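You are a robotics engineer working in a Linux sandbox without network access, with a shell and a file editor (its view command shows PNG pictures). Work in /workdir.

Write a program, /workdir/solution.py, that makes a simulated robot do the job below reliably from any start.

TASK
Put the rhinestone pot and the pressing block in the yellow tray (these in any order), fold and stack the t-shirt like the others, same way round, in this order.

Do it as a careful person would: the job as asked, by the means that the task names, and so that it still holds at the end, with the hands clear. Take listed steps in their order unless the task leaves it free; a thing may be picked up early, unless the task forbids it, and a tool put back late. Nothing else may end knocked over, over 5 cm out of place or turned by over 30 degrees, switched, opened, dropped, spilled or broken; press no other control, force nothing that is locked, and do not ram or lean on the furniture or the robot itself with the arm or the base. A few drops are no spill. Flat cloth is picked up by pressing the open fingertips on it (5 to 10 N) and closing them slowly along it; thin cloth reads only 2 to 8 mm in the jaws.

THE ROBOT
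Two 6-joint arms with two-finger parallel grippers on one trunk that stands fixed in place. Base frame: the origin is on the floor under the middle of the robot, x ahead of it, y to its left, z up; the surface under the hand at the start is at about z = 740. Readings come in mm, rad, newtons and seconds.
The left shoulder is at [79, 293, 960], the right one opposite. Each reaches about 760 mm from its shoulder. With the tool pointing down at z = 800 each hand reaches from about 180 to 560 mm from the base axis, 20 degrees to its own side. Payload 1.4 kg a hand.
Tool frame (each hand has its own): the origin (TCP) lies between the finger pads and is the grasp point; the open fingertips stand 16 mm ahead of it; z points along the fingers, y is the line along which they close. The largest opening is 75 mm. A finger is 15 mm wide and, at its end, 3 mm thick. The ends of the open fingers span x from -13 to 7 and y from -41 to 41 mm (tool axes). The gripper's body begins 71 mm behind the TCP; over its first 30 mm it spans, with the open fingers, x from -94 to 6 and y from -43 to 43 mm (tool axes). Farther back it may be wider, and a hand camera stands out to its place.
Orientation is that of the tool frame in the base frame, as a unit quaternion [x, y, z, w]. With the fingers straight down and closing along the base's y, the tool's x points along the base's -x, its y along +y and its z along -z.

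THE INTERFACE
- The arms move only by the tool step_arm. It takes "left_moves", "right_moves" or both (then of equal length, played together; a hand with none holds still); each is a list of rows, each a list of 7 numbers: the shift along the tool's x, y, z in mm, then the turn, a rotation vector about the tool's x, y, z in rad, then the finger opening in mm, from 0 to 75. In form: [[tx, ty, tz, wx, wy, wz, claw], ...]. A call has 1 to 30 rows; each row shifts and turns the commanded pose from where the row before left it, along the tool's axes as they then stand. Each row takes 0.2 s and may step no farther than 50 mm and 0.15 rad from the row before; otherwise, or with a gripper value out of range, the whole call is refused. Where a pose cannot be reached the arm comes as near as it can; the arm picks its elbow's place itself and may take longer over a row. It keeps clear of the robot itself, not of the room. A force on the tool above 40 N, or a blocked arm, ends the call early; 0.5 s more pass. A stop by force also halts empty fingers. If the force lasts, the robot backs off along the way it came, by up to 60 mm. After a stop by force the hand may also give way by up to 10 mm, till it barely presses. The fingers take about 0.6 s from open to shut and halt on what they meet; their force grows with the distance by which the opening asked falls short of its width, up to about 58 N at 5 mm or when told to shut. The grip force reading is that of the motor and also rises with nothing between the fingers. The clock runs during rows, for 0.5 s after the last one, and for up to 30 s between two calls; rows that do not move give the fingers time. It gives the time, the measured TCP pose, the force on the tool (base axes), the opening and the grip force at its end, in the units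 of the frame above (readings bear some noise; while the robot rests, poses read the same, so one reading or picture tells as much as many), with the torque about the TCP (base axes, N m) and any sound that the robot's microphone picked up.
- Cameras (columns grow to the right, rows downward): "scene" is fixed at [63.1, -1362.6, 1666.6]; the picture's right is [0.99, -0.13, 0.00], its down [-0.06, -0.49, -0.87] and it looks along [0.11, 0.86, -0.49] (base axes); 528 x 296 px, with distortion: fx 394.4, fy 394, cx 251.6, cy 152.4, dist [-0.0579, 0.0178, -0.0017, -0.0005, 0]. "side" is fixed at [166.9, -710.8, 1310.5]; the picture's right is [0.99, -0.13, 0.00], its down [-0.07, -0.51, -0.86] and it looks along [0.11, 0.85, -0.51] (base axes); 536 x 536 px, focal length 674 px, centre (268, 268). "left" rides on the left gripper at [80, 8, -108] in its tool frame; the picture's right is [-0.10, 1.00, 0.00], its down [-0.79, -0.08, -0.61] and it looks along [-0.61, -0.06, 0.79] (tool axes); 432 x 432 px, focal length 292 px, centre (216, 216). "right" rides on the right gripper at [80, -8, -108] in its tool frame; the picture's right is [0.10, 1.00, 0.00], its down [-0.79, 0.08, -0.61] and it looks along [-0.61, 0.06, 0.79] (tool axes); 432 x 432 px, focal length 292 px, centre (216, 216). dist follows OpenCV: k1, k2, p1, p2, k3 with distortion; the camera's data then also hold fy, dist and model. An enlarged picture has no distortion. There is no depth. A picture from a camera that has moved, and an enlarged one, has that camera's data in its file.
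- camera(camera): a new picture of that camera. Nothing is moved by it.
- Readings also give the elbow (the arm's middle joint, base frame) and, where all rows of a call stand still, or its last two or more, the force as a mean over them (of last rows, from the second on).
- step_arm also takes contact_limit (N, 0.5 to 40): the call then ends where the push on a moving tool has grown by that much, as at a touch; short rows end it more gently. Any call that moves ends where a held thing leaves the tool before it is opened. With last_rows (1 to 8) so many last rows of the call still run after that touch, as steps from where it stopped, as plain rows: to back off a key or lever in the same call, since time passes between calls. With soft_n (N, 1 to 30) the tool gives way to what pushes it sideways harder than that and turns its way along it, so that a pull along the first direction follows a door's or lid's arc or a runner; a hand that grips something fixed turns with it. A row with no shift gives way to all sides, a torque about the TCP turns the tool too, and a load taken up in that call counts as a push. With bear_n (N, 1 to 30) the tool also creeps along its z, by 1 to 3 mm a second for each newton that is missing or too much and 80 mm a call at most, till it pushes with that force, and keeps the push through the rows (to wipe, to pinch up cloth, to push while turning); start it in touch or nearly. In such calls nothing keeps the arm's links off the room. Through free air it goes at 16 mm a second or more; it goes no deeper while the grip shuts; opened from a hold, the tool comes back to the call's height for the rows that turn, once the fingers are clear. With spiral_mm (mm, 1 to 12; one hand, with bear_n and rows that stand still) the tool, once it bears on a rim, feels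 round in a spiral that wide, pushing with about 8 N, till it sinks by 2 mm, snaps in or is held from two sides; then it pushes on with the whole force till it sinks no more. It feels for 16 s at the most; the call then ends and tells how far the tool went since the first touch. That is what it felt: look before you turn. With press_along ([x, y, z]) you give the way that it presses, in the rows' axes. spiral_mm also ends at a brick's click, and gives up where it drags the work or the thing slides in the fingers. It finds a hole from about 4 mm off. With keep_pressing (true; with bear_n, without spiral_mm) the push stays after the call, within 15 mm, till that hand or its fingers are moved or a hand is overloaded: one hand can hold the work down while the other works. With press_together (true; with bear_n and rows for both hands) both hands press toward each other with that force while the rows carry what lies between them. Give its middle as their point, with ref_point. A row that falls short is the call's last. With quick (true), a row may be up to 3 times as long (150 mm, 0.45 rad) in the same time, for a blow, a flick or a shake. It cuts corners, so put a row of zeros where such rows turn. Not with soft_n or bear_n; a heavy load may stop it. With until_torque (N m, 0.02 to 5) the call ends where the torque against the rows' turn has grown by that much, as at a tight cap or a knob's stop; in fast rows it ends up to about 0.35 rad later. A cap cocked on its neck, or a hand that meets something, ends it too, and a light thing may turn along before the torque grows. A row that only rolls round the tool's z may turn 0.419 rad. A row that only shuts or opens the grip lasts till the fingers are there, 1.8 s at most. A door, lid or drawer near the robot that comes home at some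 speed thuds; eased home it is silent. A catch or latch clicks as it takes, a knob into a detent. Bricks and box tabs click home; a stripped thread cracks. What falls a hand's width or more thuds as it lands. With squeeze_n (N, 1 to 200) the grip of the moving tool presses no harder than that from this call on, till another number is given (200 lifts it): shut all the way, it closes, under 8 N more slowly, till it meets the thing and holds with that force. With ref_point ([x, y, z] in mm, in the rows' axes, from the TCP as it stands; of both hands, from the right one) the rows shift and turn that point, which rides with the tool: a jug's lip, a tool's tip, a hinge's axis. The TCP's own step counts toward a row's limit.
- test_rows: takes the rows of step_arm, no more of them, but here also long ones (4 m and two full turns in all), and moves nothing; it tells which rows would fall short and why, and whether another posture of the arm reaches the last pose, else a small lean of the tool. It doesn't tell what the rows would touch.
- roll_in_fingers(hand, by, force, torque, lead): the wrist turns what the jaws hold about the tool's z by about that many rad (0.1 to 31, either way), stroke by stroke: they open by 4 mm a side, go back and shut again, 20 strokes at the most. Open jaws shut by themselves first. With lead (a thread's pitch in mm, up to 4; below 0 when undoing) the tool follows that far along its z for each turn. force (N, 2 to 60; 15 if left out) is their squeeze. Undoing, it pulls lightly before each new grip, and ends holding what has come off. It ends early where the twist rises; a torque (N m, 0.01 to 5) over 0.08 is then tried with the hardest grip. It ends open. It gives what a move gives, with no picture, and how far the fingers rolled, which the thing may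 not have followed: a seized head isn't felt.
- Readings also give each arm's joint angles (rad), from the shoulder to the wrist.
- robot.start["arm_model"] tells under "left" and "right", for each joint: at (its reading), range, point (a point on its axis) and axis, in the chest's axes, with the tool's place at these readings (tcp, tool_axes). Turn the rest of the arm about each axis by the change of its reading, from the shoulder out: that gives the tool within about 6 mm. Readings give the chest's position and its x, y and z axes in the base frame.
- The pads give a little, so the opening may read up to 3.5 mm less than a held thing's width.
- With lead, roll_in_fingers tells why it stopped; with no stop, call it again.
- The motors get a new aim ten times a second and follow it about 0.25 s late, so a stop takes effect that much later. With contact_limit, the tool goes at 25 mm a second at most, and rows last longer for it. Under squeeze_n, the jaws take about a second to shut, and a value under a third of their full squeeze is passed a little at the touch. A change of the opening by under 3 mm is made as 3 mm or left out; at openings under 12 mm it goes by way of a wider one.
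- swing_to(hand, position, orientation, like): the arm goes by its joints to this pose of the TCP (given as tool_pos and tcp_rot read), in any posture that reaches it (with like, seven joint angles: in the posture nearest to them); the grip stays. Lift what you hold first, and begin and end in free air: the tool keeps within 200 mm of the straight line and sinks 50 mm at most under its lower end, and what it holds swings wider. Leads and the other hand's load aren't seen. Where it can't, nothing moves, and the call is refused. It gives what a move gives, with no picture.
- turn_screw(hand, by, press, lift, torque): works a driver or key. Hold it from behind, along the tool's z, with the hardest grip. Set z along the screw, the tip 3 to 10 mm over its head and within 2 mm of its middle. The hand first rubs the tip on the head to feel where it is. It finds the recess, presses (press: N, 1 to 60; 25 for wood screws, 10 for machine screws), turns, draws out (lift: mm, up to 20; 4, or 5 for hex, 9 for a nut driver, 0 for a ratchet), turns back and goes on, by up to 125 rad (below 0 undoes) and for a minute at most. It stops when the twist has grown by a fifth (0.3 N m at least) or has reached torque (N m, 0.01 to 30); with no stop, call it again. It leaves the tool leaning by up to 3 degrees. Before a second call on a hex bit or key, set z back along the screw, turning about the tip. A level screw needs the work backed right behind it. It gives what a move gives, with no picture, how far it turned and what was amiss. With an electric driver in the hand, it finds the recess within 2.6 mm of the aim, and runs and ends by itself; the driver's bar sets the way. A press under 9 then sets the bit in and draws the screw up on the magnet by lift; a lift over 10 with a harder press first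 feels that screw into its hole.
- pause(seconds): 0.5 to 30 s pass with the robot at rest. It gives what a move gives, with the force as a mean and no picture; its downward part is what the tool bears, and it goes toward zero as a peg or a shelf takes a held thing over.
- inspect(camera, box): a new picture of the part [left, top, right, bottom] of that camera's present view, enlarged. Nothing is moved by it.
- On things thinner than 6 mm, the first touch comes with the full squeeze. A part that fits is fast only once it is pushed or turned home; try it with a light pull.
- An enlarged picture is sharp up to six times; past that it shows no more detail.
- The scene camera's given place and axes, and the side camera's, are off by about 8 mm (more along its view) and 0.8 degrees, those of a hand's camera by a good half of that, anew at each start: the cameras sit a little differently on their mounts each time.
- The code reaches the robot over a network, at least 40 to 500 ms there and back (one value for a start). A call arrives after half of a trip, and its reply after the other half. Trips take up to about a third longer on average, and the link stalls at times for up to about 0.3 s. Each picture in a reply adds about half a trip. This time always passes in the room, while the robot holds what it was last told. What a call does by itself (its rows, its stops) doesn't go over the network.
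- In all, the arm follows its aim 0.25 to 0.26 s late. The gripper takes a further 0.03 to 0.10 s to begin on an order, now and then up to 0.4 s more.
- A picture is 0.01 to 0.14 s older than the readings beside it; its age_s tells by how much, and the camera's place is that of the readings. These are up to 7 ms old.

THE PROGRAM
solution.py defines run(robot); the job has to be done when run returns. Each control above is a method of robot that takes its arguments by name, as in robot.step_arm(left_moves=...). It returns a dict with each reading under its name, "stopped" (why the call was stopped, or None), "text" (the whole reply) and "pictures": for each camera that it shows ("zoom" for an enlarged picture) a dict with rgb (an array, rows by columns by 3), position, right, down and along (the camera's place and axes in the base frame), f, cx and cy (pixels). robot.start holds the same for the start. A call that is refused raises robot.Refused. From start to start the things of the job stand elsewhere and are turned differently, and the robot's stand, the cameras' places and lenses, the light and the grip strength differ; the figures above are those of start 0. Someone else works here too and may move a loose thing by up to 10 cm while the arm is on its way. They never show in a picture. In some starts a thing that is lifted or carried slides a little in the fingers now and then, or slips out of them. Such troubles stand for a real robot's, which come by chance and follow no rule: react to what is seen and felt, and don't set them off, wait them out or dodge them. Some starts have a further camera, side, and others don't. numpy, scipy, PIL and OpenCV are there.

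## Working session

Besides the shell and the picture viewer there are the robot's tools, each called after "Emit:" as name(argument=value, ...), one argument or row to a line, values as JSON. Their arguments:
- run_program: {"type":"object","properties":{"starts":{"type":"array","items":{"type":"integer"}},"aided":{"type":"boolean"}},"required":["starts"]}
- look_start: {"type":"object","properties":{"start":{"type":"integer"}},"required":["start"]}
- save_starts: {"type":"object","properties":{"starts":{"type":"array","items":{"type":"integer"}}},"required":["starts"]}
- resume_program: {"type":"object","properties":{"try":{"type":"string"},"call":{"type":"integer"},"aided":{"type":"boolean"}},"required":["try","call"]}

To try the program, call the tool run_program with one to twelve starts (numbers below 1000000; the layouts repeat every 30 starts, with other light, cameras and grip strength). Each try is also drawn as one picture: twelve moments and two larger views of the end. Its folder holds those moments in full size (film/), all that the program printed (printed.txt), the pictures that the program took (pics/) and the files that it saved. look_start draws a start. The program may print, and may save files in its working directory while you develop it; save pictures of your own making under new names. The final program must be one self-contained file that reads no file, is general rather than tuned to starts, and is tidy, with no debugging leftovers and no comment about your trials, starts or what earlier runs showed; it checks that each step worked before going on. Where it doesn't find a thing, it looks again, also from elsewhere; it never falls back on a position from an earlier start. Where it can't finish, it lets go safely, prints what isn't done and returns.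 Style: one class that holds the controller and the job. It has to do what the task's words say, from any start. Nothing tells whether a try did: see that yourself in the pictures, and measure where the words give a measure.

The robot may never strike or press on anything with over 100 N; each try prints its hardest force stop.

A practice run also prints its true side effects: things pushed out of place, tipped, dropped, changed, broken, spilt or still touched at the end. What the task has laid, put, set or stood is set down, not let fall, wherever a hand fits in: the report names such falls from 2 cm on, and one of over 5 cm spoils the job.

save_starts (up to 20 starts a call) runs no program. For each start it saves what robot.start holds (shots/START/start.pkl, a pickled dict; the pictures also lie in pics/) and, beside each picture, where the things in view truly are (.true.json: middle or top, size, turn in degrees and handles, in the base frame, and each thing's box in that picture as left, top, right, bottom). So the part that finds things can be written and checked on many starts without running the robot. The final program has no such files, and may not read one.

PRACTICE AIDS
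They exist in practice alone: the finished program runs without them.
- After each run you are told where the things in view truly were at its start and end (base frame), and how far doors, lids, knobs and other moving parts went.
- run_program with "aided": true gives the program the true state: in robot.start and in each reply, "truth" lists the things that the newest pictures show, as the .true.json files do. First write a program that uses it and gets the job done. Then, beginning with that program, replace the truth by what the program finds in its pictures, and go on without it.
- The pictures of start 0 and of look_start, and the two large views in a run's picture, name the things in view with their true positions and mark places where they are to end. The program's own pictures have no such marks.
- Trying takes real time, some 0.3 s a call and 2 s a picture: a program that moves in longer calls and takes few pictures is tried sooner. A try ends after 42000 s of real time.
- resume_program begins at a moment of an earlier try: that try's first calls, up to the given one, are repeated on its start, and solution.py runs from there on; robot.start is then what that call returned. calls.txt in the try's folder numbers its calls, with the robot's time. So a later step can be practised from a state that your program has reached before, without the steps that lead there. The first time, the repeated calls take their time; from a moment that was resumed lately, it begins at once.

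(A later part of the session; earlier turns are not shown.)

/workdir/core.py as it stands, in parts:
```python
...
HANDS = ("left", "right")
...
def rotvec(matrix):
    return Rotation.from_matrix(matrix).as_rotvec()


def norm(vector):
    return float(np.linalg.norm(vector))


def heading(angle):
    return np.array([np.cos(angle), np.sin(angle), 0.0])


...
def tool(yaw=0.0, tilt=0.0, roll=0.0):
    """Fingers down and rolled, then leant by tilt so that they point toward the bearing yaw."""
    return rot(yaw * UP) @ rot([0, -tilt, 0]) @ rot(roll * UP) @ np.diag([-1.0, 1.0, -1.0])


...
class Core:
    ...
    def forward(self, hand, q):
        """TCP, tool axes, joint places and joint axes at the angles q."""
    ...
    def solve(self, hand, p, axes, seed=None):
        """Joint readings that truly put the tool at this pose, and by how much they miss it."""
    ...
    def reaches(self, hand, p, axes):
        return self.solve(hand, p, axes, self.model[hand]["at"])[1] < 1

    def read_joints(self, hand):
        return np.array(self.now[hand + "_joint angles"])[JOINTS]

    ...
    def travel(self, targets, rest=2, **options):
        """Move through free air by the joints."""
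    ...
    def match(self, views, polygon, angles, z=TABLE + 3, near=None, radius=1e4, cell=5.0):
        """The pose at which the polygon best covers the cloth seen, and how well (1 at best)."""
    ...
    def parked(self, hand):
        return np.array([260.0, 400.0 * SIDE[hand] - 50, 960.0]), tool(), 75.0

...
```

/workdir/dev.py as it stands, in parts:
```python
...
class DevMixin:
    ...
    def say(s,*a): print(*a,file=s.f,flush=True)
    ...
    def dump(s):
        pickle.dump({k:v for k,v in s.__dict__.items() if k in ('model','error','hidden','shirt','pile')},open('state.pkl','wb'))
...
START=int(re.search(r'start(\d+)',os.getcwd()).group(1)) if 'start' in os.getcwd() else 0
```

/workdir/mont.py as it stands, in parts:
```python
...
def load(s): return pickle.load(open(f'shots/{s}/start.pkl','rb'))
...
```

View /workdir/v.png

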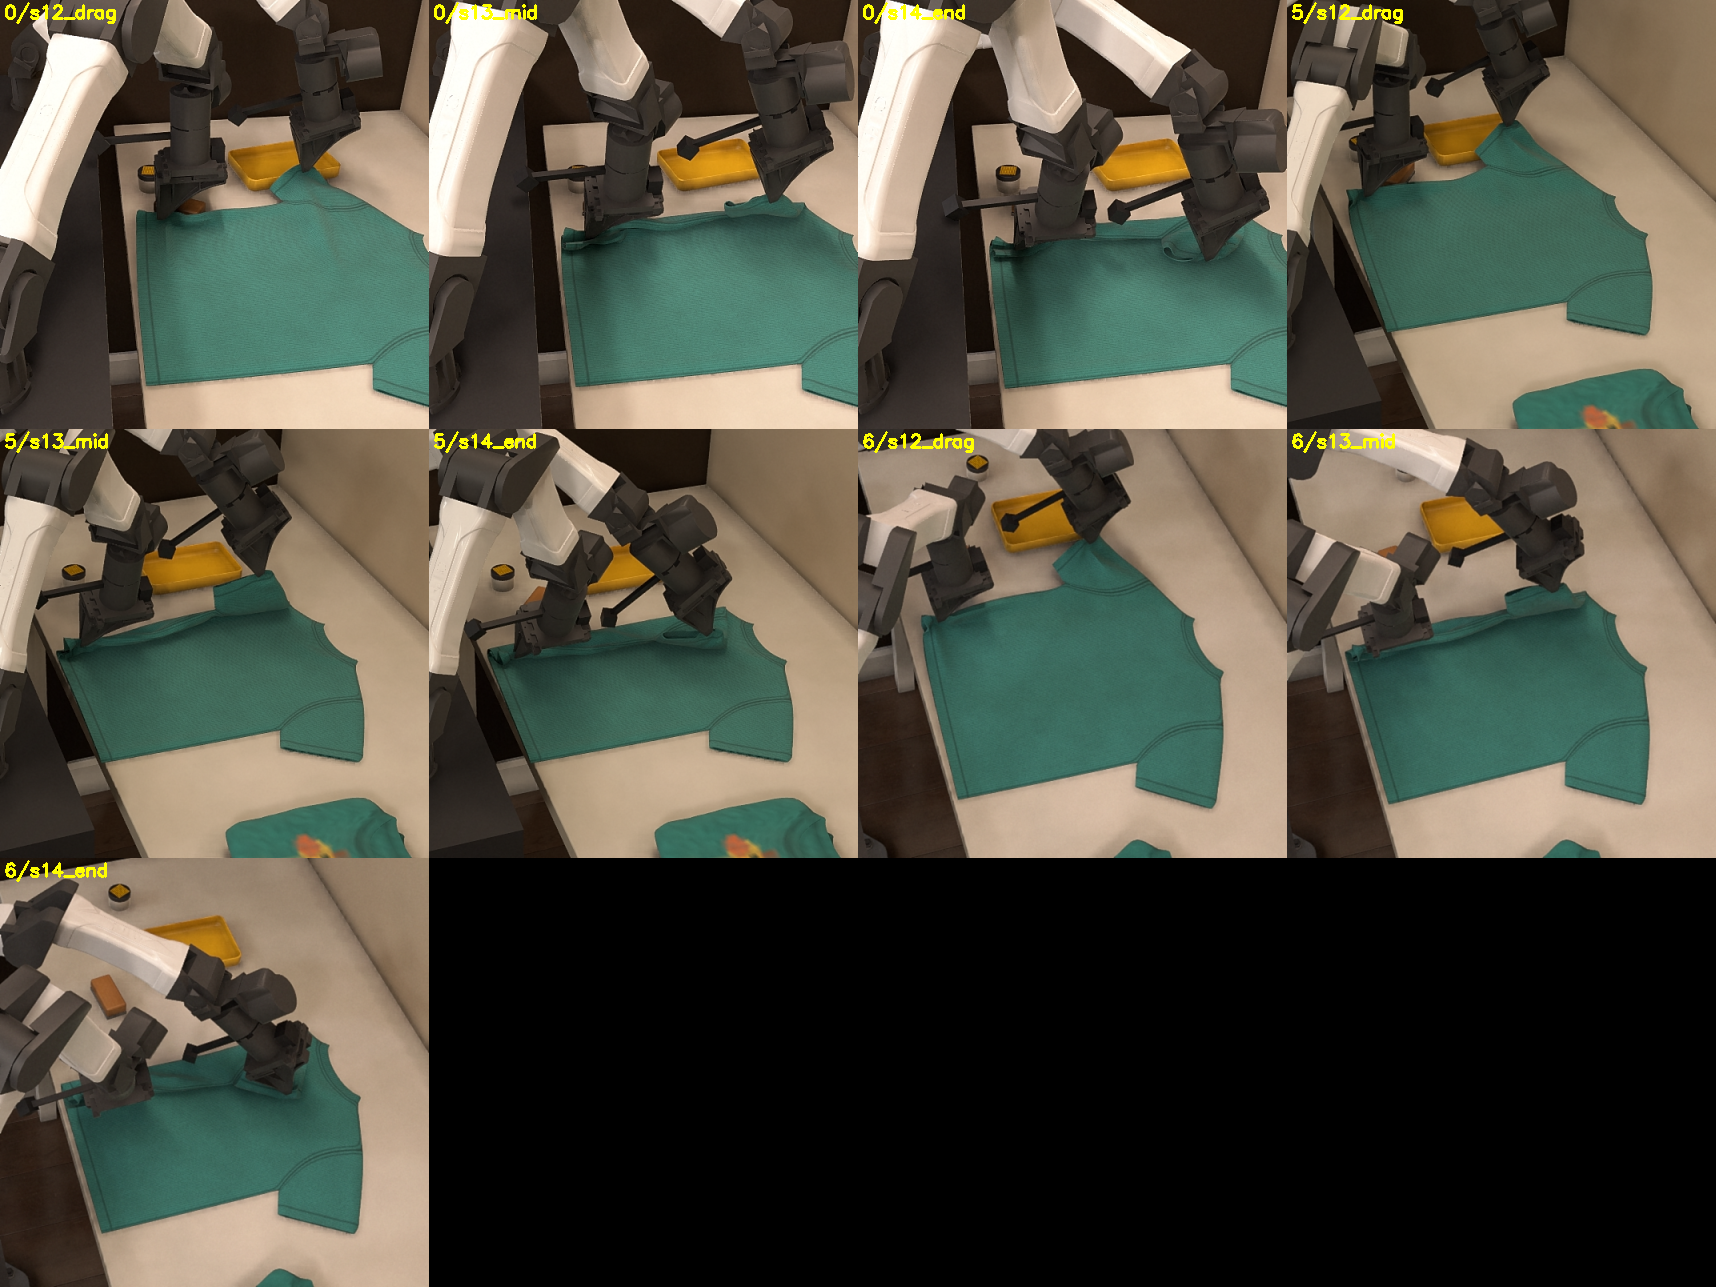

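```bash
cd /workdir && cp t.py t_fold1.py && cat > t.py <<'E'
class X(DevMixin,Core):
    def rows_to(s,start,poses):
        rows=[]; p,R=start
        for q,Q in poses:
            rows.append([float(x) for x in (*(R.T@(q-p)),*rotvec(R.T@Q),20.0)]); p,R=q,Q
        return rows
def run(robot):
    d=X(robot)
    d.travel({h:d.parked(h) for h in HANDS})
    R=tool(0,0)
    poses=[(np.array([330.,-100,800]),R)]+[(np.array([330.-10*k,-100,800]),R) for k in range(1,16)]+[(np.array([330.,-100,800]),R)]+[(np.array([330.-10*k,-100,900]),R) for k in range(1,14)]
    t=time.time()
    r=robot.test_rows(right_moves=d.rows_to(d.aim['right'],poses)); d.say(time.time()-t,r)
    poses=[(np.array([330.,-100,800]),R),(np.array([130.,-100,800]),R)]
    r=robot.test_rows(right_moves=d.rows_to(d.aim['right'],poses)); d.say(time.time()-t,r)
    poses=[(np.array([330.,-100,800]),R)]
    r=robot.test_rows(right_moves=d.rows_to(d.aim['right'],poses)); d.say(time.time()-t,r)
    r=robot.test_rows(right_moves=d.rows_to(d.aim['right'],[(np.array([330.,-150+10*k,800]),R) for k in range(14)]),left_moves=d.rows_to(d.aim['left'],[(np.array([330.,150-10*k,800]),R) for k in range(14)])); d.say(time.time()-t,r)
    for k,v in d.model['left'].items(): d.say(k,np.round(v,2))
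    P,A,pts,sp=d.forward('left',d.model['left']['at']); d.say(((pts-P)@A).round(0),(sp@A).round(2))
E
cat core.py dev.py t.py > solution.py
```

```text
(no output)
```

Emit:
run_program(
  starts=[6],
  aided=true,
)

```text
start 6: the program ran to its end; ended at 4 s after 5 calls; force stops 0; side effects: none; picture: runs/009_start6/film.png
truly, at the start (base frame, mm): rhinestone pot middle [507.0, 419.0, 756.0], turned -152.0 degrees; yellow tray top [587.0, 268.0, 744.0], turned -90.0 degrees; pressing block middle [425.0, 195.0, 753.0], turned -82.0 degrees; teal t-shirt middle [543.0, -70.0, 742.0], its own corners (two of the hem, then the upper outer ends) [[312.0, -237.0, 742.0], [312.0, 96.0, 742.0], [658.0, 182.0, 743.0], [658.0, -322.0, 743.0]], the middle of its top edge [746.0, -70.0, 742.0], 100% lying open; yellow tray middle [587.0, 268.0, 752.0], turned -90.0 degrees
truly, at the end (base frame, mm): rhinestone pot middle [507.0, 419.0, 756.0], turned -152.0 degrees; yellow tray top [587.0, 268.0, 744.0], turned -90.0 degrees; pressing block middle [425.0, 195.0, 753.0], turned -82.0 degrees; teal t-shirt middle [543.0, -70.0, 742.0], its own corners (two of the hem, then the upper outer ends) [[312.0, -237.0, 742.0], [312.0, 96.0, 742.0], [658.0, 182.0, 743.0], [658.0, -322.0, 743.0]], the middle of its top edge [746.0, -70.0, 742.0], 100% lying open; folded teal t-shirt middle [470.0, -454.0, 771.0], turned -66.0 degrees; folded teal t-shirt middle [483.0, -458.0, 750.0], turned -69.0 degrees; yellow tray middle [587.0, 268.0, 752.0], turned -90.0 degrees
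```

```bash
cd /workdir && cat runs/009_start6/log.txt | cut -c1-1500
```

```text
[2s c3.5] _run_code l p[259 350 960] err[-1 -0  0] rot[ 0  0 -0] F[ 1.1 -0   0.4] w75.0 g0.0 
[2s c3.5] _run_code r p[ 259 -449  958] err[-1  1 -2] rot[0 0 0] F[ 0.8 -1   0.6] w75.0 g0.0 
0.14620757102966309 {'stopped': None, 'text': 'every row is in reach', 'every row is in reach': '', 'truth': [{'name': 'rhinestone pot', 'centre': [507.0, 419.0, 756.0], 'size': [42.0, 42.0, 33.0], 'yaw': -152.0, 'tilt': 0, 'foot_top_z': [740.0, 773.0]}, {'name': 'yellow tray', 'top': [587.0, 268.0, 744.0], 'size': [96.0, 156.0], 'yaw': -90.0}, {'name': 'pressing block', 'centre': [425.0, 195.0, 753.0], 'size': [75.0, 36.0, 26.0], 'yaw': -82.0, 'tilt': 0, 'foot_top_z': [740.0, 766.0]}, {'name': 'teal t-shirt', 'centre': [543.0, -70.0, 742.0], 'corners': [[658.0, 182.0, 743.0], [312.0, 96.0, 742.0], [312.0, -237.0, 742.0], [658.0, -322.0, 743.0]], 'top_z': 748.0, 'own_corners': [[312.0, -237.0, 742.0], [312.0, 96.0, 742.0], [658.0, 182.0, 743.0], [658.0, -322.0, 743.0]], 'lies_open': 1.0, 'neck': [746.0, -70.0, 742.0]}, {'name': 'folded teal t-shirt', 'centre': [470.0, -454.0, 771.0], 'size': [189.0, 229.0, 21.0], 'yaw': -66.0, 'tilt': 0, 'foot_top_z': [761.0, 782.0]}, {'name': 'yellow tray', 'centre': [587.0, 268.0, 752.0], 'size': [110.0, 170.0, 24.0], 'yaw': -90.0, 'tilt': 0, 'foot_top_z': [740.0, 764.0]}], 'pictures': {}}
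0.2952611446380615 {'stopped': None, 'text': "right hand would fall short: row 2 (row 2: the arm would meet the robot's body; short by 42.0 mm and 0.0 rad; no clear posture reaches the last pose from here)", 'right hand would fall short': "row 2 (row 2: the arm would meet the robot's body; short by 42.0 mm and 0.0 rad; no clear posture reaches the last pose from here)", 'truth': [{'name': 'rhinestone pot', 'centre': [507.0, 419.0, 756.0], 'size': [42.0, 42.0, 33.0], 'yaw': -152.0, 'tilt': 0, 'foot_top_z': [740.0, 773.0]}, {'name': 'yellow tray', 'top': [587.0, 268.0, 744.0], 'size': [96.0, 156.0], 'yaw': -90.0}, {'name': 'pressing block', 'centre': [425.0, 195.0, 753.0], 'size': [75.0, 36.0, 26.0], 'yaw': -82.0, 'tilt': 0, 'foot_top_z': [740.0, 766.0]}, {'name': 'teal t-shirt', 'centre': [543.0, -70.0, 742.0], 'corners': [[658.0, 182.0, 743.0], [312.0, 96.0, 742.0], [312.0, -237.0, 742.0], [658.0, -322.0, 743.0]], 'top_z': 748.0, 'own_corners': [[312.0, -237.0, 742.0], [312.0, 96.0, 742.0], [658.0, 182.0, 743.0], [658.0, -322.0, 743.0]], 'lies_open': 1.0, 'neck': [746.0, -70.0, 742.0]}, {'name': 'folded teal t-shirt', 'centre': [470.0, -454.0, 771.0], 'size': [189.0, 229.0, 21.0], 'yaw': -66.0, 'tilt': 0, 'foot_top_z': [761.0, 782.0]}, {'name': 'yellow tray', 'centre': [587.0, 268.0, 752.0], 'size': [110.0, 170.0, 24.0], 'yaw': -90.0, 'tilt': 0, 'foot_top_z': [740.0, 764.0]}], 'pictures': {}}
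0.4194774627685547 {'stopped': None, 'text': 'every row is in reach', 'every row is in reach': '', 'truth': [{'name': 'rhinestone pot', 'centre': [507.0, 419.0, 756.0], 'size': [42.0, 42.0, 33.0], 'yaw': -152.0, 'tilt': 0, 'foot_top_z': [740.0, 773.0]}, {'name': 'yellow tray', 'top': [587.0, 268.0, 744.0], 'size': [96.0, 156.0], 'yaw': -90.0}, {'name': 'pressing block', 'centre': [425.0, 195.0, 753.0], 'size': [75.0, 36.0, 26.0], 'yaw': -82.0, 'tilt': 0, 'foot_top_z': [740.0, 766.0]}, {'name': 'teal t-shirt', 'centre': [543.0, -70.0, 742.0], 'corners': [[658.0, 182.0, 743.0], [312.0, 96.0, 742.0], [312.0, -237.0, 742.0], [658.0, -322.0, 743.0]], 'top_z': 748.0, 'own_corners': [[312.0, -237.0, 742.0], [312.0, 96.0, 742.0], [658.0, 182.0, 743.0], [658.0, -322.0, 743.0]], 'lies_open': 1.0, 'neck': [746.0, -70.0, 742.0]}, {'name': 'folded teal t-shirt', 'centre': [470.0, -454.0, 771.0], 'size': [189.0, 229.0, 21.0], 'yaw': -66.0, 'tilt': 0, 'foot_top_z': [761.0, 782.0]}, {'name': 'yellow tray', 'centre': [587.0, 268.0, 752.0], 'size': [110.0, 170.0, 24.0], 'yaw': -90.0, 'tilt': 0, 'foot_top_z': [740.0, 764.0]}], 'pictures': {}}
0.5881001949310303 {'stopped': None, 'text': 'every row is in reach', 'every row is in reach': '', 'truth': [{'name': 'rhinestone pot', 'centre': [507.0, 419.0, 756.0], 'size': [42.0, 42.0, 33.0], 'yaw': -152.0, 'tilt': 0, 'foot_top_z': [740.0, 773.0]}, {'name': 'yellow tray', 'top': [587.0, 268.0, 744.0], 'size': [96.0, 156.0], 'yaw': -90.0}, {'name': 'pressing block', 'centre': [425.0, 195.0, 753.0], 'size': [75.0, 36.0, 26.0], 'yaw': -82.0, 'tilt': 0, 'foot_top_z': [740.0, 766.0]}, {'name': 'teal t-shirt', 'centre': [543.0, -70.0, 742.0], 'corners': [[658.0, 182.0, 743.0], [312.0, 96.0, 742.0], [312.0, -237.0, 742.0], [658.0, -322.0, 743.0]], 'top_z':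 748.0, 'own_corners': [[312.0, -237.0, 742.0], [312.0, 96.0, 742.0], [658.0, 182.0, 743.0], [658.0, -322.0, 743.0]], 'lies_open': 1.0, 'neck': [746.0, -70.0, 742.0]}, {'name': 'folded teal t-shirt', 'centre': [470.0, -454.0, 771.0], 'size': [189.0, 229.0, 21.0], 'yaw': -66.0, 'tilt': 0, 'foot_top_z': [761.0, 782.0]}, {'name': 'yellow tray', 'centre': [587.0, 268.0, 752.0], 'size': [110.0, 170.0, 24.0], 'yaw': -90.0, 'tilt': 0, 'foot_top_z': [740.0, 764.0]}], 'pictures': {}}
at [0.03 0.04 1.65 1.45 1.57 0.01]
limits [[-2.55  2.99]
 [-1.51  2.03]
 [ 0.4   3.02]
 [-1.51  1.51]
 [ 0.06  3.08]
 [-2.03  2.03]]
points [[  60.   300.1  919.2]
 [  80.   299.5  960.1]
 [  89.7  299.3 1223.9]
 [ 339.9  292.6 1255. ]
 [ 379.7  291.6 1181.1]
 [ 340.3  292.5 1145.7]]
axes [[ 0.    0.   -1.  ]
 [ 0.03  1.    0.  ]
 [ 0.03  1.    0.  ]
 [ 0.03  1.    0.  ]
 [ 1.   -0.03  0.  ]
 [-0.    0.    1.  ]]
tcp [ 296.8  292.8 1014.5]
tool [[-1.    0.02  0.  ]
 [ 0.02  1.   -0.  ]
 [-0.   -0.   -1.  ]]
[[ 237.    3.   94.]
 [ 217.    3.   54.]
 [ 206.    2. -210.]
 [ -44.   -0. -240.]
 [ -84.   -0. -166.]
 [ -44.    0. -131.]] [[ 0.    0.    1.  ]
 [-0.01  1.   -0.  ]
 [-0.01  1.   -0.  ]
 [-0.01  1.   -0.  ]
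 [-1.   -0.01  0.  ]
 [-0.    0.   -1.  ]]
```

```bash
cd /workdir && cat > t.py <<'E'
class X(DevMixin,Core):
    def rows_to(s,start,poses):
        rows=[]; p,R=start
        for q,Q in poses:
            rows.append([float(x) for x in (*(R.T@(q-p)),*rotvec(R.T@Q),W[0])]); p,R=q,Q
        return rows
W=[20.0]
def run(robot):
    d=X(robot); rng=np.random.default_rng(START); data=[]
    def orient(): return tool(rad(rng.uniform(-80,80)),rad(rng.uniform(-20,55)),rad(rng.uniform(-60,60)))
    d.travel({h:d.parked(h) for h in HANDS})
    def probe(a,R,b):
        q,m=d.solve('right',a,R)
        if m>1: return 0
        W[0]=float(rng.choice([5,40]))
        mid=(np.array([330.,-380,930]),tool(0,rad(10)))
        text=robot.test_rows(right_moves=d.rows_to(d.aim['right'],[mid,(a,R),(b,R)]))['text']
        data.append(dict(a=a,R=R,b=b,q=q,text=text,left=d.read_joints('left'),leftw=d.width['left'],w=W[0])); return 1
    n=0
    while n<120:
        a=np.array([rng.uniform(300,420),rng.uniform(-500,150),rng.uniform(730,900)])
        n+=probe(a,orient(),a+[-260,0,rng.uniform(-60,30)])
    for k in range(10):
        while True:
            p=np.array([rng.uniform(330,650),rng.uniform(-150,200),rng.uniform(850,930)]); R=orient()
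            if d.reaches('left',p,R): break
        d.travel({'left':(p,R,float(rng.choice([5,40])))})
        P,A,pts,_=d.forward('left',d.read_joints('left'))
        chain=np.vstack([pts[1:],P,P+A@[80,0,-108]])
        n=0; tries=0
        while n<50 and tries<600:
            tries+=1
            i=rng.integers(1,len(chain)-1); t=rng.uniform(); b=chain[i]*t+chain[i+1]*(1-t)+rng.normal(0,50,3)-[0,0,rng.uniform(0,220)]
            b[2]=max(b[2],730)
            a=b+heading(rad(rng.uniform(-150,-50)))*rng.uniform(220,330); b=b+(b-a)*0.3
            if a[0]>290: n+=probe(a,orient(),b)
    pickle.dump((data,d.model),open('probe.pkl','wb'))
E
cat core.py dev.py t.py > solution.py
```

```text
(no output)
```

Emit:
run_program(
  starts=[2,6,7,11,12,15],
  aided=true,
)

```text
start 2: the program ran to its end; ended at 197 s after 631 calls; force stops 0; side effects: none; picture: runs/010_start2/film.png
truly, at the start (base frame, mm): rhinestone pot middle [457.0, 309.0, 756.0], turned -174.0 degrees; yellow tray top [587.0, 218.0, 744.0], turned -90.0 degrees; pressing block middle [384.0, 151.0, 753.0], turned 147.0 degrees; teal t-shirt middle [543.0, -120.0, 742.0], its own corners (two of the hem, then the upper outer ends) [[312.0, -287.0, 742.0], [312.0, 46.0, 742.0], [658.0, 132.0, 743.0], [658.0, -372.0, 743.0]], the middle of its top edge [746.0, -120.0, 742.0], 100% lying open; yellow tray middle [587.0, 218.0, 752.0], turned -90.0 degrees
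truly, at the end (base frame, mm): rhinestone pot middle [457.0, 309.0, 756.0], turned -174.0 degrees; yellow tray top [587.0, 218.0, 744.0], turned -90.0 degrees; pressing block middle [384.0, 151.0, 753.0], turned 147.0 degrees; teal t-shirt middle [543.0, -120.0, 742.0], its own corners (two of the hem, then the upper outer ends) [[312.0, -287.0, 742.0], [312.0, 46.0, 742.0], [658.0, 132.0, 743.0], [658.0, -372.0, 743.0]], the middle of its top edge [746.0, -120.0, 742.0], 100% lying open; yellow tray middle [587.0, 218.0, 752.0], turned -90.0 degrees; folded teal t-shirt middle [494.0, -527.0, 771.0], turned -97.0 degrees; folded teal t-shirt middle [503.0, -542.0, 750.0], turned -100.0 degrees

start 6: the program ran to its end; ended at 139 s after 631 calls; force stops 0; side effects: none; picture: runs/010_start6/film.png
truly, at the start (base frame, mm): rhinestone pot middle [507.0, 419.0, 756.0], turned -152.0 degrees; yellow tray top [587.0, 268.0, 744.0], turned -90.0 degrees; pressing block middle [425.0, 195.0, 753.0], turned -82.0 degrees; teal t-shirt middle [543.0, -70.0, 742.0], its own corners (two of the hem, then the upper outer ends) [[312.0, -237.0, 742.0], [312.0, 96.0, 742.0], [658.0, 182.0, 743.0], [658.0, -322.0, 743.0]], the middle of its top edge [746.0, -70.0, 742.0], 100% lying open; yellow tray middle [587.0, 268.0, 752.0], turned -90.0 degrees
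truly, at the end (base frame, mm): rhinestone pot middle [507.0, 419.0, 756.0], turned -152.0 degrees; yellow tray top [587.0, 268.0, 744.0], turned -90.0 degrees; pressing block middle [425.0, 195.0, 753.0], turned -82.0 degrees; teal t-shirt middle [543.0, -70.0, 742.0], its own corners (two of the hem, then the upper outer ends) [[312.0, -237.0, 742.0], [312.0, 96.0, 742.0], [658.0, 182.0, 743.0], [658.0, -322.0, 743.0]], the middle of its top edge [746.0, -70.0, 742.0], 100% lying open; folded teal t-shirt middle [470.0, -454.0, 771.0], turned -66.0 degrees; yellow tray middle [587.0, 268.0, 752.0], turned -90.0 degrees; folded teal t-shirt middle [483.0, -458.0, 750.0], turned -69.0 degrees

start 7: the program ran to its end; ended at 78 s after 631 calls; force stops 0; side effects: none; picture: runs/010_start7/film.png
truly, at the start (base frame, mm): rhinestone pot middle [365.0, 263.0, 756.0], turned 100.0 degrees; yellow tray top [587.0, 168.0, 744.0], turned -90.0 degrees; pressing block middle [417.0, 172.0, 753.0], turned 12.0 degrees; teal t-shirt middle [543.0, -170.0, 742.0], its own corners (two of the hem, then the upper outer ends) [[312.0, -337.0, 742.0], [312.0, -4.0, 742.0], [658.0, 82.0, 743.0], [658.0, -422.0, 743.0]], the middle of its top edge [746.0, -170.0, 742.0], 100% lying open; yellow tray middle [587.0, 168.0, 752.0], turned -90.0 degrees
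truly, at the end (base frame, mm): rhinestone pot middle [365.0, 263.0, 756.0], turned 100.0 degrees; yellow tray top [587.0, 168.0, 744.0], turned -90.0 degrees; pressing block middle [417.0, 172.0, 753.0], turned 12.0 degrees; teal t-shirt middle [543.0, -170.0, 742.0], its own corners (two of the hem, then the upper outer ends) [[312.0, -337.0, 742.0], [312.0, -4.0, 742.0], [658.0, 82.0, 743.0], [658.0, -422.0, 743.0]], the middle of its top edge [746.0, -170.0, 742.0], 100% lying open; folded teal t-shirt middle [474.0, -576.0, 771.0], turned -68.0 degrees; yellow tray middle [587.0, 168.0, 752.0], turned -90.0 degrees; folded teal t-shirt middle [487.0, -578.0, 750.0], turned -71.0 degrees

start 11: the program ran to its end; ended at 96 s after 632 calls; force stops 0; side effects: none; picture: runs/010_start11/film.png
truly, at the start (base frame, mm): rhinestone pot middle [362.0, 352.0, 756.0], turned 91.0 degrees; yellow tray top [522.0, 317.0, 744.0], turned -93.0 degrees; pressing block middle [364.0, 262.0, 753.0], turned -109.0 degrees; teal t-shirt middle [543.0, -70.0, 742.0], its own corners (two of the hem, then the upper outer ends) [[312.0, -237.0, 742.0], [312.0, 96.0, 742.0], [658.0, 182.0, 743.0], [658.0, -322.0, 743.0]], the middle of its top edge [746.0, -70.0, 742.0], 100% lying open; yellow tray middle [522.0, 317.0, 752.0], turned -93.0 degrees
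truly, at the end (base frame, mm): rhinestone pot middle [362.0, 352.0, 756.0], turned 91.0 degrees; yellow tray top [522.0, 317.0, 744.0], turned -93.0 degrees; pressing block middle [364.0, 262.0, 753.0], turned -109.0 degrees; teal t-shirt middle [543.0, -70.0, 742.0], its own corners (two of the hem, then the upper outer ends) [[312.0, -237.0, 742.0], [312.0, 96.0, 742.0], [658.0, 182.0, 743.0], [658.0, -322.0, 743.0]], the middle of its top edge [746.0, -70.0, 742.0], 100% lying open; folded teal t-shirt middle [478.0, -443.0, 771.0], turned -83.0 degrees; folded teal t-shirt middle [492.0, -445.0, 750.0], turned -86.0 degrees; yellow tray middle [522.0, 317.0, 752.0], turned -93.0 degrees

start 12: the program ran to its end; ended at 118 s after 631 calls; force stops 0; side effects: none; picture: runs/010_start12/film.png
truly, at the start (base frame, mm): rhinestone pot middle [432.0, 197.0, 756.0], turned 164.0 degrees; yellow tray top [587.0, 168.0, 744.0], turned -90.0 degrees; pressing block middle [398.0, 93.0, 753.0], turned 53.0 degrees; teal t-shirt middle [543.0, -170.0, 742.0], its own corners (two of the hem, then the upper outer ends) [[312.0, -337.0, 742.0], [312.0, -4.0, 742.0], [658.0, 82.0, 743.0], [658.0, -422.0, 743.0]], the middle of its top edge [746.0, -170.0, 742.0], 100% lying open; yellow tray middle [587.0, 168.0, 752.0], turned -90.0 degrees
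truly, at the end (base frame, mm): rhinestone pot middle [432.0, 197.0, 756.0], turned 164.0 degrees; yellow tray top [587.0, 168.0, 744.0], turned -90.0 degrees; pressing block middle [398.0, 93.0, 753.0], turned 53.0 degrees; teal t-shirt middle [543.0, -170.0, 742.0], its own corners (two of the hem, then the upper outer ends) [[312.0, -337.0, 742.0], [312.0, -4.0, 742.0], [658.0, 82.0, 743.0], [658.0, -422.0, 743.0]], the middle of its top edge [746.0, -170.0, 742.0], 100% lying open; yellow tray middle [587.0, 168.0, 752.0], turned -90.0 degrees; folded teal t-shirt middle [460.0, -515.0, 771.0], turned -94.0 degrees; folded teal t-shirt middle [469.0, -527.0, 750.0], turned -97.0 degrees

start 15: the program ran to its end; ended at 333 s after 631 calls; force stops 0; side effects: none; picture: runs/010_start15/film.png
truly, at the start (base frame, mm): rhinestone pot middle [402.0, 287.0, 756.0], turned 21.0 degrees; yellow tray top [587.0, 218.0, 744.0], turned -90.0 degrees; pressing block middle [359.0, 146.0, 753.0], turned 17.0 degrees; teal t-shirt middle [543.0, -120.0, 742.0], its own corners (two of the hem, then the upper outer ends) [[312.0, -287.0, 742.0], [312.0, 46.0, 742.0], [658.0, 132.0, 743.0], [658.0, -372.0, 743.0]], the middle of its top edge [746.0, -120.0, 742.0], 100% lying open; yellow tray middle [587.0, 218.0, 752.0], turned -90.0 degrees
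truly, at the end (base frame, mm): rhinestone pot middle [402.0, 287.0, 756.0], turned 21.0 degrees; yellow tray top [587.0, 218.0, 744.0], turned -90.0 degrees; pressing block middle [359.0, 146.0, 753.0], turned 17.0 degrees; teal t-shirt middle [543.0, -120.0, 742.0], its own corners (two of the hem, then the upper outer ends) [[312.0, -287.0, 742.0], [312.0, 46.0, 742.0], [658.0, 132.0, 743.0], [658.0, -372.0, 743.0]], the middle of its top edge [746.0, -120.0, 742.0], 100% lying open; yellow tray middle [587.0, 218.0, 752.0], turned -90.0 degrees; folded teal t-shirt middle [508.0, -500.0, 771.0], turned -92.0 degrees; folded teal t-shirt middle [518.0, -510.0, 750.0], turned -94.0 degrees
```

```bash
cd /workdir && python3 - <<'E'
import pickle,glob,re,collections
C=collections.Counter()
for f in glob.glob('runs/010_*/probe.pkl'):
    data,m=pickle.load(open(f,'rb'))
    for d in data: C[re.sub(r'\d+\.\d+','N',d['text'])[:150]]+=1
for k,v in C.most_common(22): print(v,k)
E
```

```text
2119 right hand would fall short: row 3 (row 3: the arm would meet the other arm; short by N mm and N rad; no clear posture reaches the last pose from here
640 right hand would fall short: row 3 (row 3: the arm would meet the robot's body; short by N mm and N rad; no clear posture reaches the last pose from h
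355 right hand would fall short: row 3 (row 3: joint 4 at its end (1 is at the shoulder); short by N mm and N rad; no clear posture reaches the last pose 
171 right hand would fall short: row 3 (row 3: joint 6 at its end (1 is at the shoulder); short by N mm and N rad; no clear posture reaches the last pose 
142 right hand would fall short: row 3 (row 3: the arm can't take that pose from this posture; short by N mm and N rad; no clear posture reaches the last 
92 right hand would fall short: row 2, 3 (row 2: the arm would meet the other arm; short by N mm and N rad; no clear posture reaches the last pose from h
77 every row is in reach
66 right hand would fall short: row 3 (row 3: the arm would meet the other arm; short by N mm and N rad; another posture of the arm reaches the last pose
19 right hand would fall short: row 2, 3 (row 2: the arm would meet the robot's body; short by N mm and N rad; no clear posture reaches the last pose fro
19 right hand would fall short: row 3 (row 3: the arm is stretched; short by N mm and N rad; no clear posture reaches the last pose from here)
6 right hand would fall short: row 3 (row 3: joint 3 at its end (1 is at the shoulder); short by N mm and N rad; no clear posture reaches the last pose 
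6 right hand would fall short: row 3 (row 3: joint 4, 6 at its end (1 is at the shoulder); short by N mm and N rad; no clear posture reaches the last po
5 right hand would fall short: row 3 (row 3: the arm is stretched; short by N mm and N rad; no clear posture reaches the last pose from here; it does wi
2 right hand would fall short: row 2, 3 (row 2: the arm would meet the robot's body; short by N mm and N rad; another posture of the arm reaches the las
1 right hand would fall short: row 3 (row 3: the arm would meet the robot's body; short by N mm and N rad; another posture of the arm reaches the last p
```

```bash
cd /workdir && cat > fitcol.py <<'E'
import pickle,glob,re,numpy as np
from core import *
class K(Core):
    def __init__(s,model): s.model=model; s.error={h:np.zeros(12) for h in HANDS}
def frames(k,hand,q):
    P,A,pts,sp=k.forward(hand,q); F=[]
    for i in (1,2,3,4):
        z=sp[i]; x=pts[i+1]-pts[i]; x=x-z*(x@z); x/=norm(x)
        F.append(np.c_[x,np.cross(z,x),z,pts[i]])
    F.append(np.c_[A,P]); return np.array(F)
arm=[];body=[]
for f in glob.glob('runs/010_*/probe.pkl'):
    data,m=pickle.load(open(f,'rb')); k=K(m)
    for d in data:
        g=re.match(r"right hand would fall short: row 3 \(row 3: the arm would meet (the other arm|the robot's body); short by ([\d.]+) mm and ([\d.]+)",d['text'])
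        if not g or float(g[3])>0.02: continue
        u=d['b']-d['a']; L=norm(u); t=L-float(g[2])
        if t<10: continue
        q=d['q']
        for s in np.linspace(0,t,5)[1:]: q,miss=k.solve('right',d['a']+u/L*s,d['R'],q)
        if miss>1: continue
        (arm if 'other' in g[1] else body).append((frames(k,'right',q),frames(k,'left',d['left'])))
pickle.dump((np.array(arm),np.array(body)),open('col.pkl','wb')); print(len(arm),len(body))
F=arm[0][0]
P,A,pts,sp=k.forward('left',k.model['left']['at']); F=frames(k,'left',k.model['left']['at']); print(F.round(1))
E
python3 fitcol.py
```

```text
2128 629
[[[ 0.0000e+00  1.0000e+00  1.0000e-01  7.9700e+01]
  [-0.0000e+00 -1.0000e-01  1.0000e+00  2.9750e+02]
  [ 1.0000e+00 -0.0000e+00  0.0000e+00  9.5980e+02]]

 [[ 1.0000e+00 -1.0000e-01  1.0000e-01  8.8300e+01]
  [-1.0000e-01  0.0000e+00  1.0000e+00  2.9640e+02]
  [-1.0000e-01 -1.0000e+00  0.0000e+00  1.2237e+03]]

 [[ 5.0000e-01 -9.0000e-01  1.0000e-01  3.3630e+02]
  [-1.0000e-01  1.0000e-01  1.0000e+00  2.6440e+02]
  [-9.0000e-01 -5.0000e-01  0.0000e+00  1.1910e+03]]

 [[ 0.0000e+00  1.0000e-01  1.0000e+00  3.7610e+02]
  [ 0.0000e+00  1.0000e+00 -1.0000e-01  2.5930e+02]
  [-1.0000e+00  0.0000e+00  0.0000e+00  1.1173e+03]]

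 [[-1.0000e+00  0.0000e+00  0.0000e+00  2.9420e+02]
  [ 0.0000e+00  1.0000e+00  0.0000e+00  2.6560e+02]
  [-0.0000e+00  0.0000e+00 -1.0000e+00  9.5040e+02]]]
```

```bash
cd /workdir && cat > fitcol2.py <<'E'
import pickle,numpy as np
from scipy.optimize import least_squares
np.set_printoptions(suppress=True,linewidth=160)
arm,body=pickle.load(open('col.pkl','rb'))
S=[(0,(x,0,0),42) for x in (120,190)]+[(0,(264,0,z),48) for z in (-20,20)]
S+=[(1,(30,-45,0),45),(1,(85,-35,0),40),(1,(140,-23,0),38),(1,(195,-12,0),38),(1,(250,0,-15),42),(1,(250,0,15),42)]
S+=[(2,(45,0,0),40),(2,(95,-15,0),40)]
S+=[(4,(-44,0,-165),40),(4,(-44,0,-125),36)]+[(4,(x,y,-88),25) for x in (-78,-10) for y in (-28,28)]+[(4,(-45,0,-60),25),(4,(-15,0,-35),22),(4,(-3,0,0),18),(4,(30,0,-125),16),(4,(85,0,-115),24)]
link=np.array([s[0] for s in S]); x0=np.array([[*s[1],s[2]] for s in S],float)
def cen(F,x): 
    G=F[:,link]; return np.einsum('nkij,kj->nki',G[...,:3],x[:,:3])+G[...,3]
def gaps(v):
    x=v[:-2].reshape(-1,4); a=cen(arm[:,0],x); b=cen(arm[:,1],x)
    D=np.linalg.norm(a[:,:,None]-b[:,None],axis=-1)-x[:,3][:,None]-x[:,3]
    c=cen(body[:,0],x); E=np.hypot(np.maximum(c[...,0]-v[-2],0),np.maximum(c[...,2]-v[-1],0))-x[:,3]
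    return D,E,a,b,c
v0=np.r_[x0.ravel(),150,890]; v=v0.copy(); n=len(S)
for it in range(60):
    D,E,a,b,c=gaps(v); J=np.zeros((len(D)+len(E),len(v))); idx=D.reshape(len(D),-1).argmin(1); i,j=idx//n,idx%n; N=np.arange(len(D))
    r1=D[N,i,j]; u=a[N,i]-b[N,j]; u/=np.linalg.norm(u,axis=1)[:,None]
    for m in N:
        J[m,4*i[m]:4*i[m]+3]+=u[m]@arm[m,0,link[i[m]],:,:3]; J[m,4*j[m]:4*j[m]+3]-=u[m]@arm[m,1,link[j[m]],:,:3]; J[m,4*i[m]+3]-=1; J[m,4*j[m]+3]-=1
    k=E.argmin(1); M=np.arange(len(E)); r2=E[M,k]
    for m in M:
        w=np.array([max(c[m,k[m],0]-v[-2],0),0,max(c[m,k[m],2]-v[-1],0)]); w/=np.linalg.norm(w)+1e-9
        J[len(D)+m,4*k[m]:4*k[m]+3]=w@body[m,0,link[k[m]],:,:3]; J[len(D)+m,4*k[m]+3]=-1; J[len(D)+m,-2:]=-w[0],-w[2]
    r=np.r_[r1,r2]; sc=20 if it<20 else 8; W=1/(1+(r/sc)**2)/25
    lam=1/15**2
    v=v+0.5*np.linalg.solve(J.T@(W[:,None]*J)+lam*np.eye(len(v)),-J.T@(W*r)-lam*(v-v0))
    if it in(0,59): print(it,np.percentile(r1,[1,5,25,50,75,95,99]).round(),np.percentile(r2,[1,5,25,50,75,95,99]).round())
x=v[:-2].reshape(-1,4)
for m in range(n): print(link[m],x[m].round(),(i==m).sum()+(j==m).sum(),(k==m).sum())
print(v[-2:])
print([(int(link[m]),*[int(round(t)) for t in x[m]]) for m in range(n)])
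E
python3 fitcol2.py
```

```text
Traceback (most recent call last):
  File "/workdir/fitcol2.py", line 25, in <module>
    w=np.array([max(c[m,k[m],0]-v[-2],0),0,max(c[m,k[m],2]-v[-1],0)]); w/=np.linalg.norm(w)+1e-9
                                                                       ^^^^^^^^^^^^^^^^^^^^^^^^^
numpy._core._exceptions._UFuncOutputCastingError: Cannot cast ufunc 'divide' output from dtype('float64') to dtype('int64') with casting rule 'same_kind'
```

```bash
cd /workdir && sed -i 's/,0,max(c\[m,k\[m\],2\]/,0.,max(c[m,k[m],2]/' fitcol2.py && python3 fitcol2.py
```

```text
0 [-35. -27. -13.  -3.   5.  22.  32.] [-24. -24.  -8.   7.  17.  31.  39.]
59 [-14. -10.  -4.   0.   5.  13.  19.] [-19.  -8.  -2.  -1.  -0.   6.  30.]
0 [120.   1.  -1.  44.] 2 0
0 [190.  -1.  -0.  41.] 1 0
0 [293.  -1. -35.  63.] 11 0
0 [260.  -3.  35.  51.] 2 0
1 [ 30. -45.   0.  45.] 0 0
1 [ 58. -49.   2.  68.] 33 0
1 [146. -25.  -7.  33.] 26 0
1 [201. -11.  -2.  40.] 60 0
1 [260.  -3. -15.  38.] 93 0
1 [243.  -0.  -0.  51.] 257 2
2 [31.  3. -4. 45.] 324 8
2 [ 95. -22.  -4.  38.] 1856 0
4 [ -45.   -1. -154.   35.] 186 15
4 [ -34.  -12. -138.   23.] 78 0
4 [-81. -37. -61.  15.] 434 10
4 [-85.  51. -58.  11.] 305 31
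4 [  5. -49. -57.   2.] 92 71
4 [ -6.  66. -56.   2.] 118 86
4 [-39.  18. -26.   9.] 53 1
4 [ -3. -34.   6.   5.] 88 70
4 [23. 40. 14.  1.] 25 93
4 [  29.   -1. -117.    5.] 51 18
4 [ 102.   -8. -123.    1.] 161 224
[169.01185381 887.0281809 ]
[(0, 120, 1, -1, 44), (0, 190, -1, 0, 41), (0, 293, -1, -35, 63), (0, 260, -3, 35, 51), (1, 30, -45, 0, 45), (1, 58, -49, 2, 68), (1, 146, -25, -7, 33), (1, 201, -11, -2, 40), (1, 260, -3, -15, 38), (1, 243, 0, 0, 51), (2, 31, 3, -4, 45), (2, 95, -22, -4, 38), (4, -45, -1, -154, 35), (4, -34, -12, -138, 23), (4, -81, -37, -61, 15), (4, -85, 51, -58, 11), (4, 5, -49, -57, 2), (4, -6, 66, -56, 2), (4, -39, 18, -26, 9), (4, -3, -34, 6, 5), (4, 23, 40, 14, 1), (4, 29, -1, -117, 5), (4, 102, -8, -123, 1)]
```

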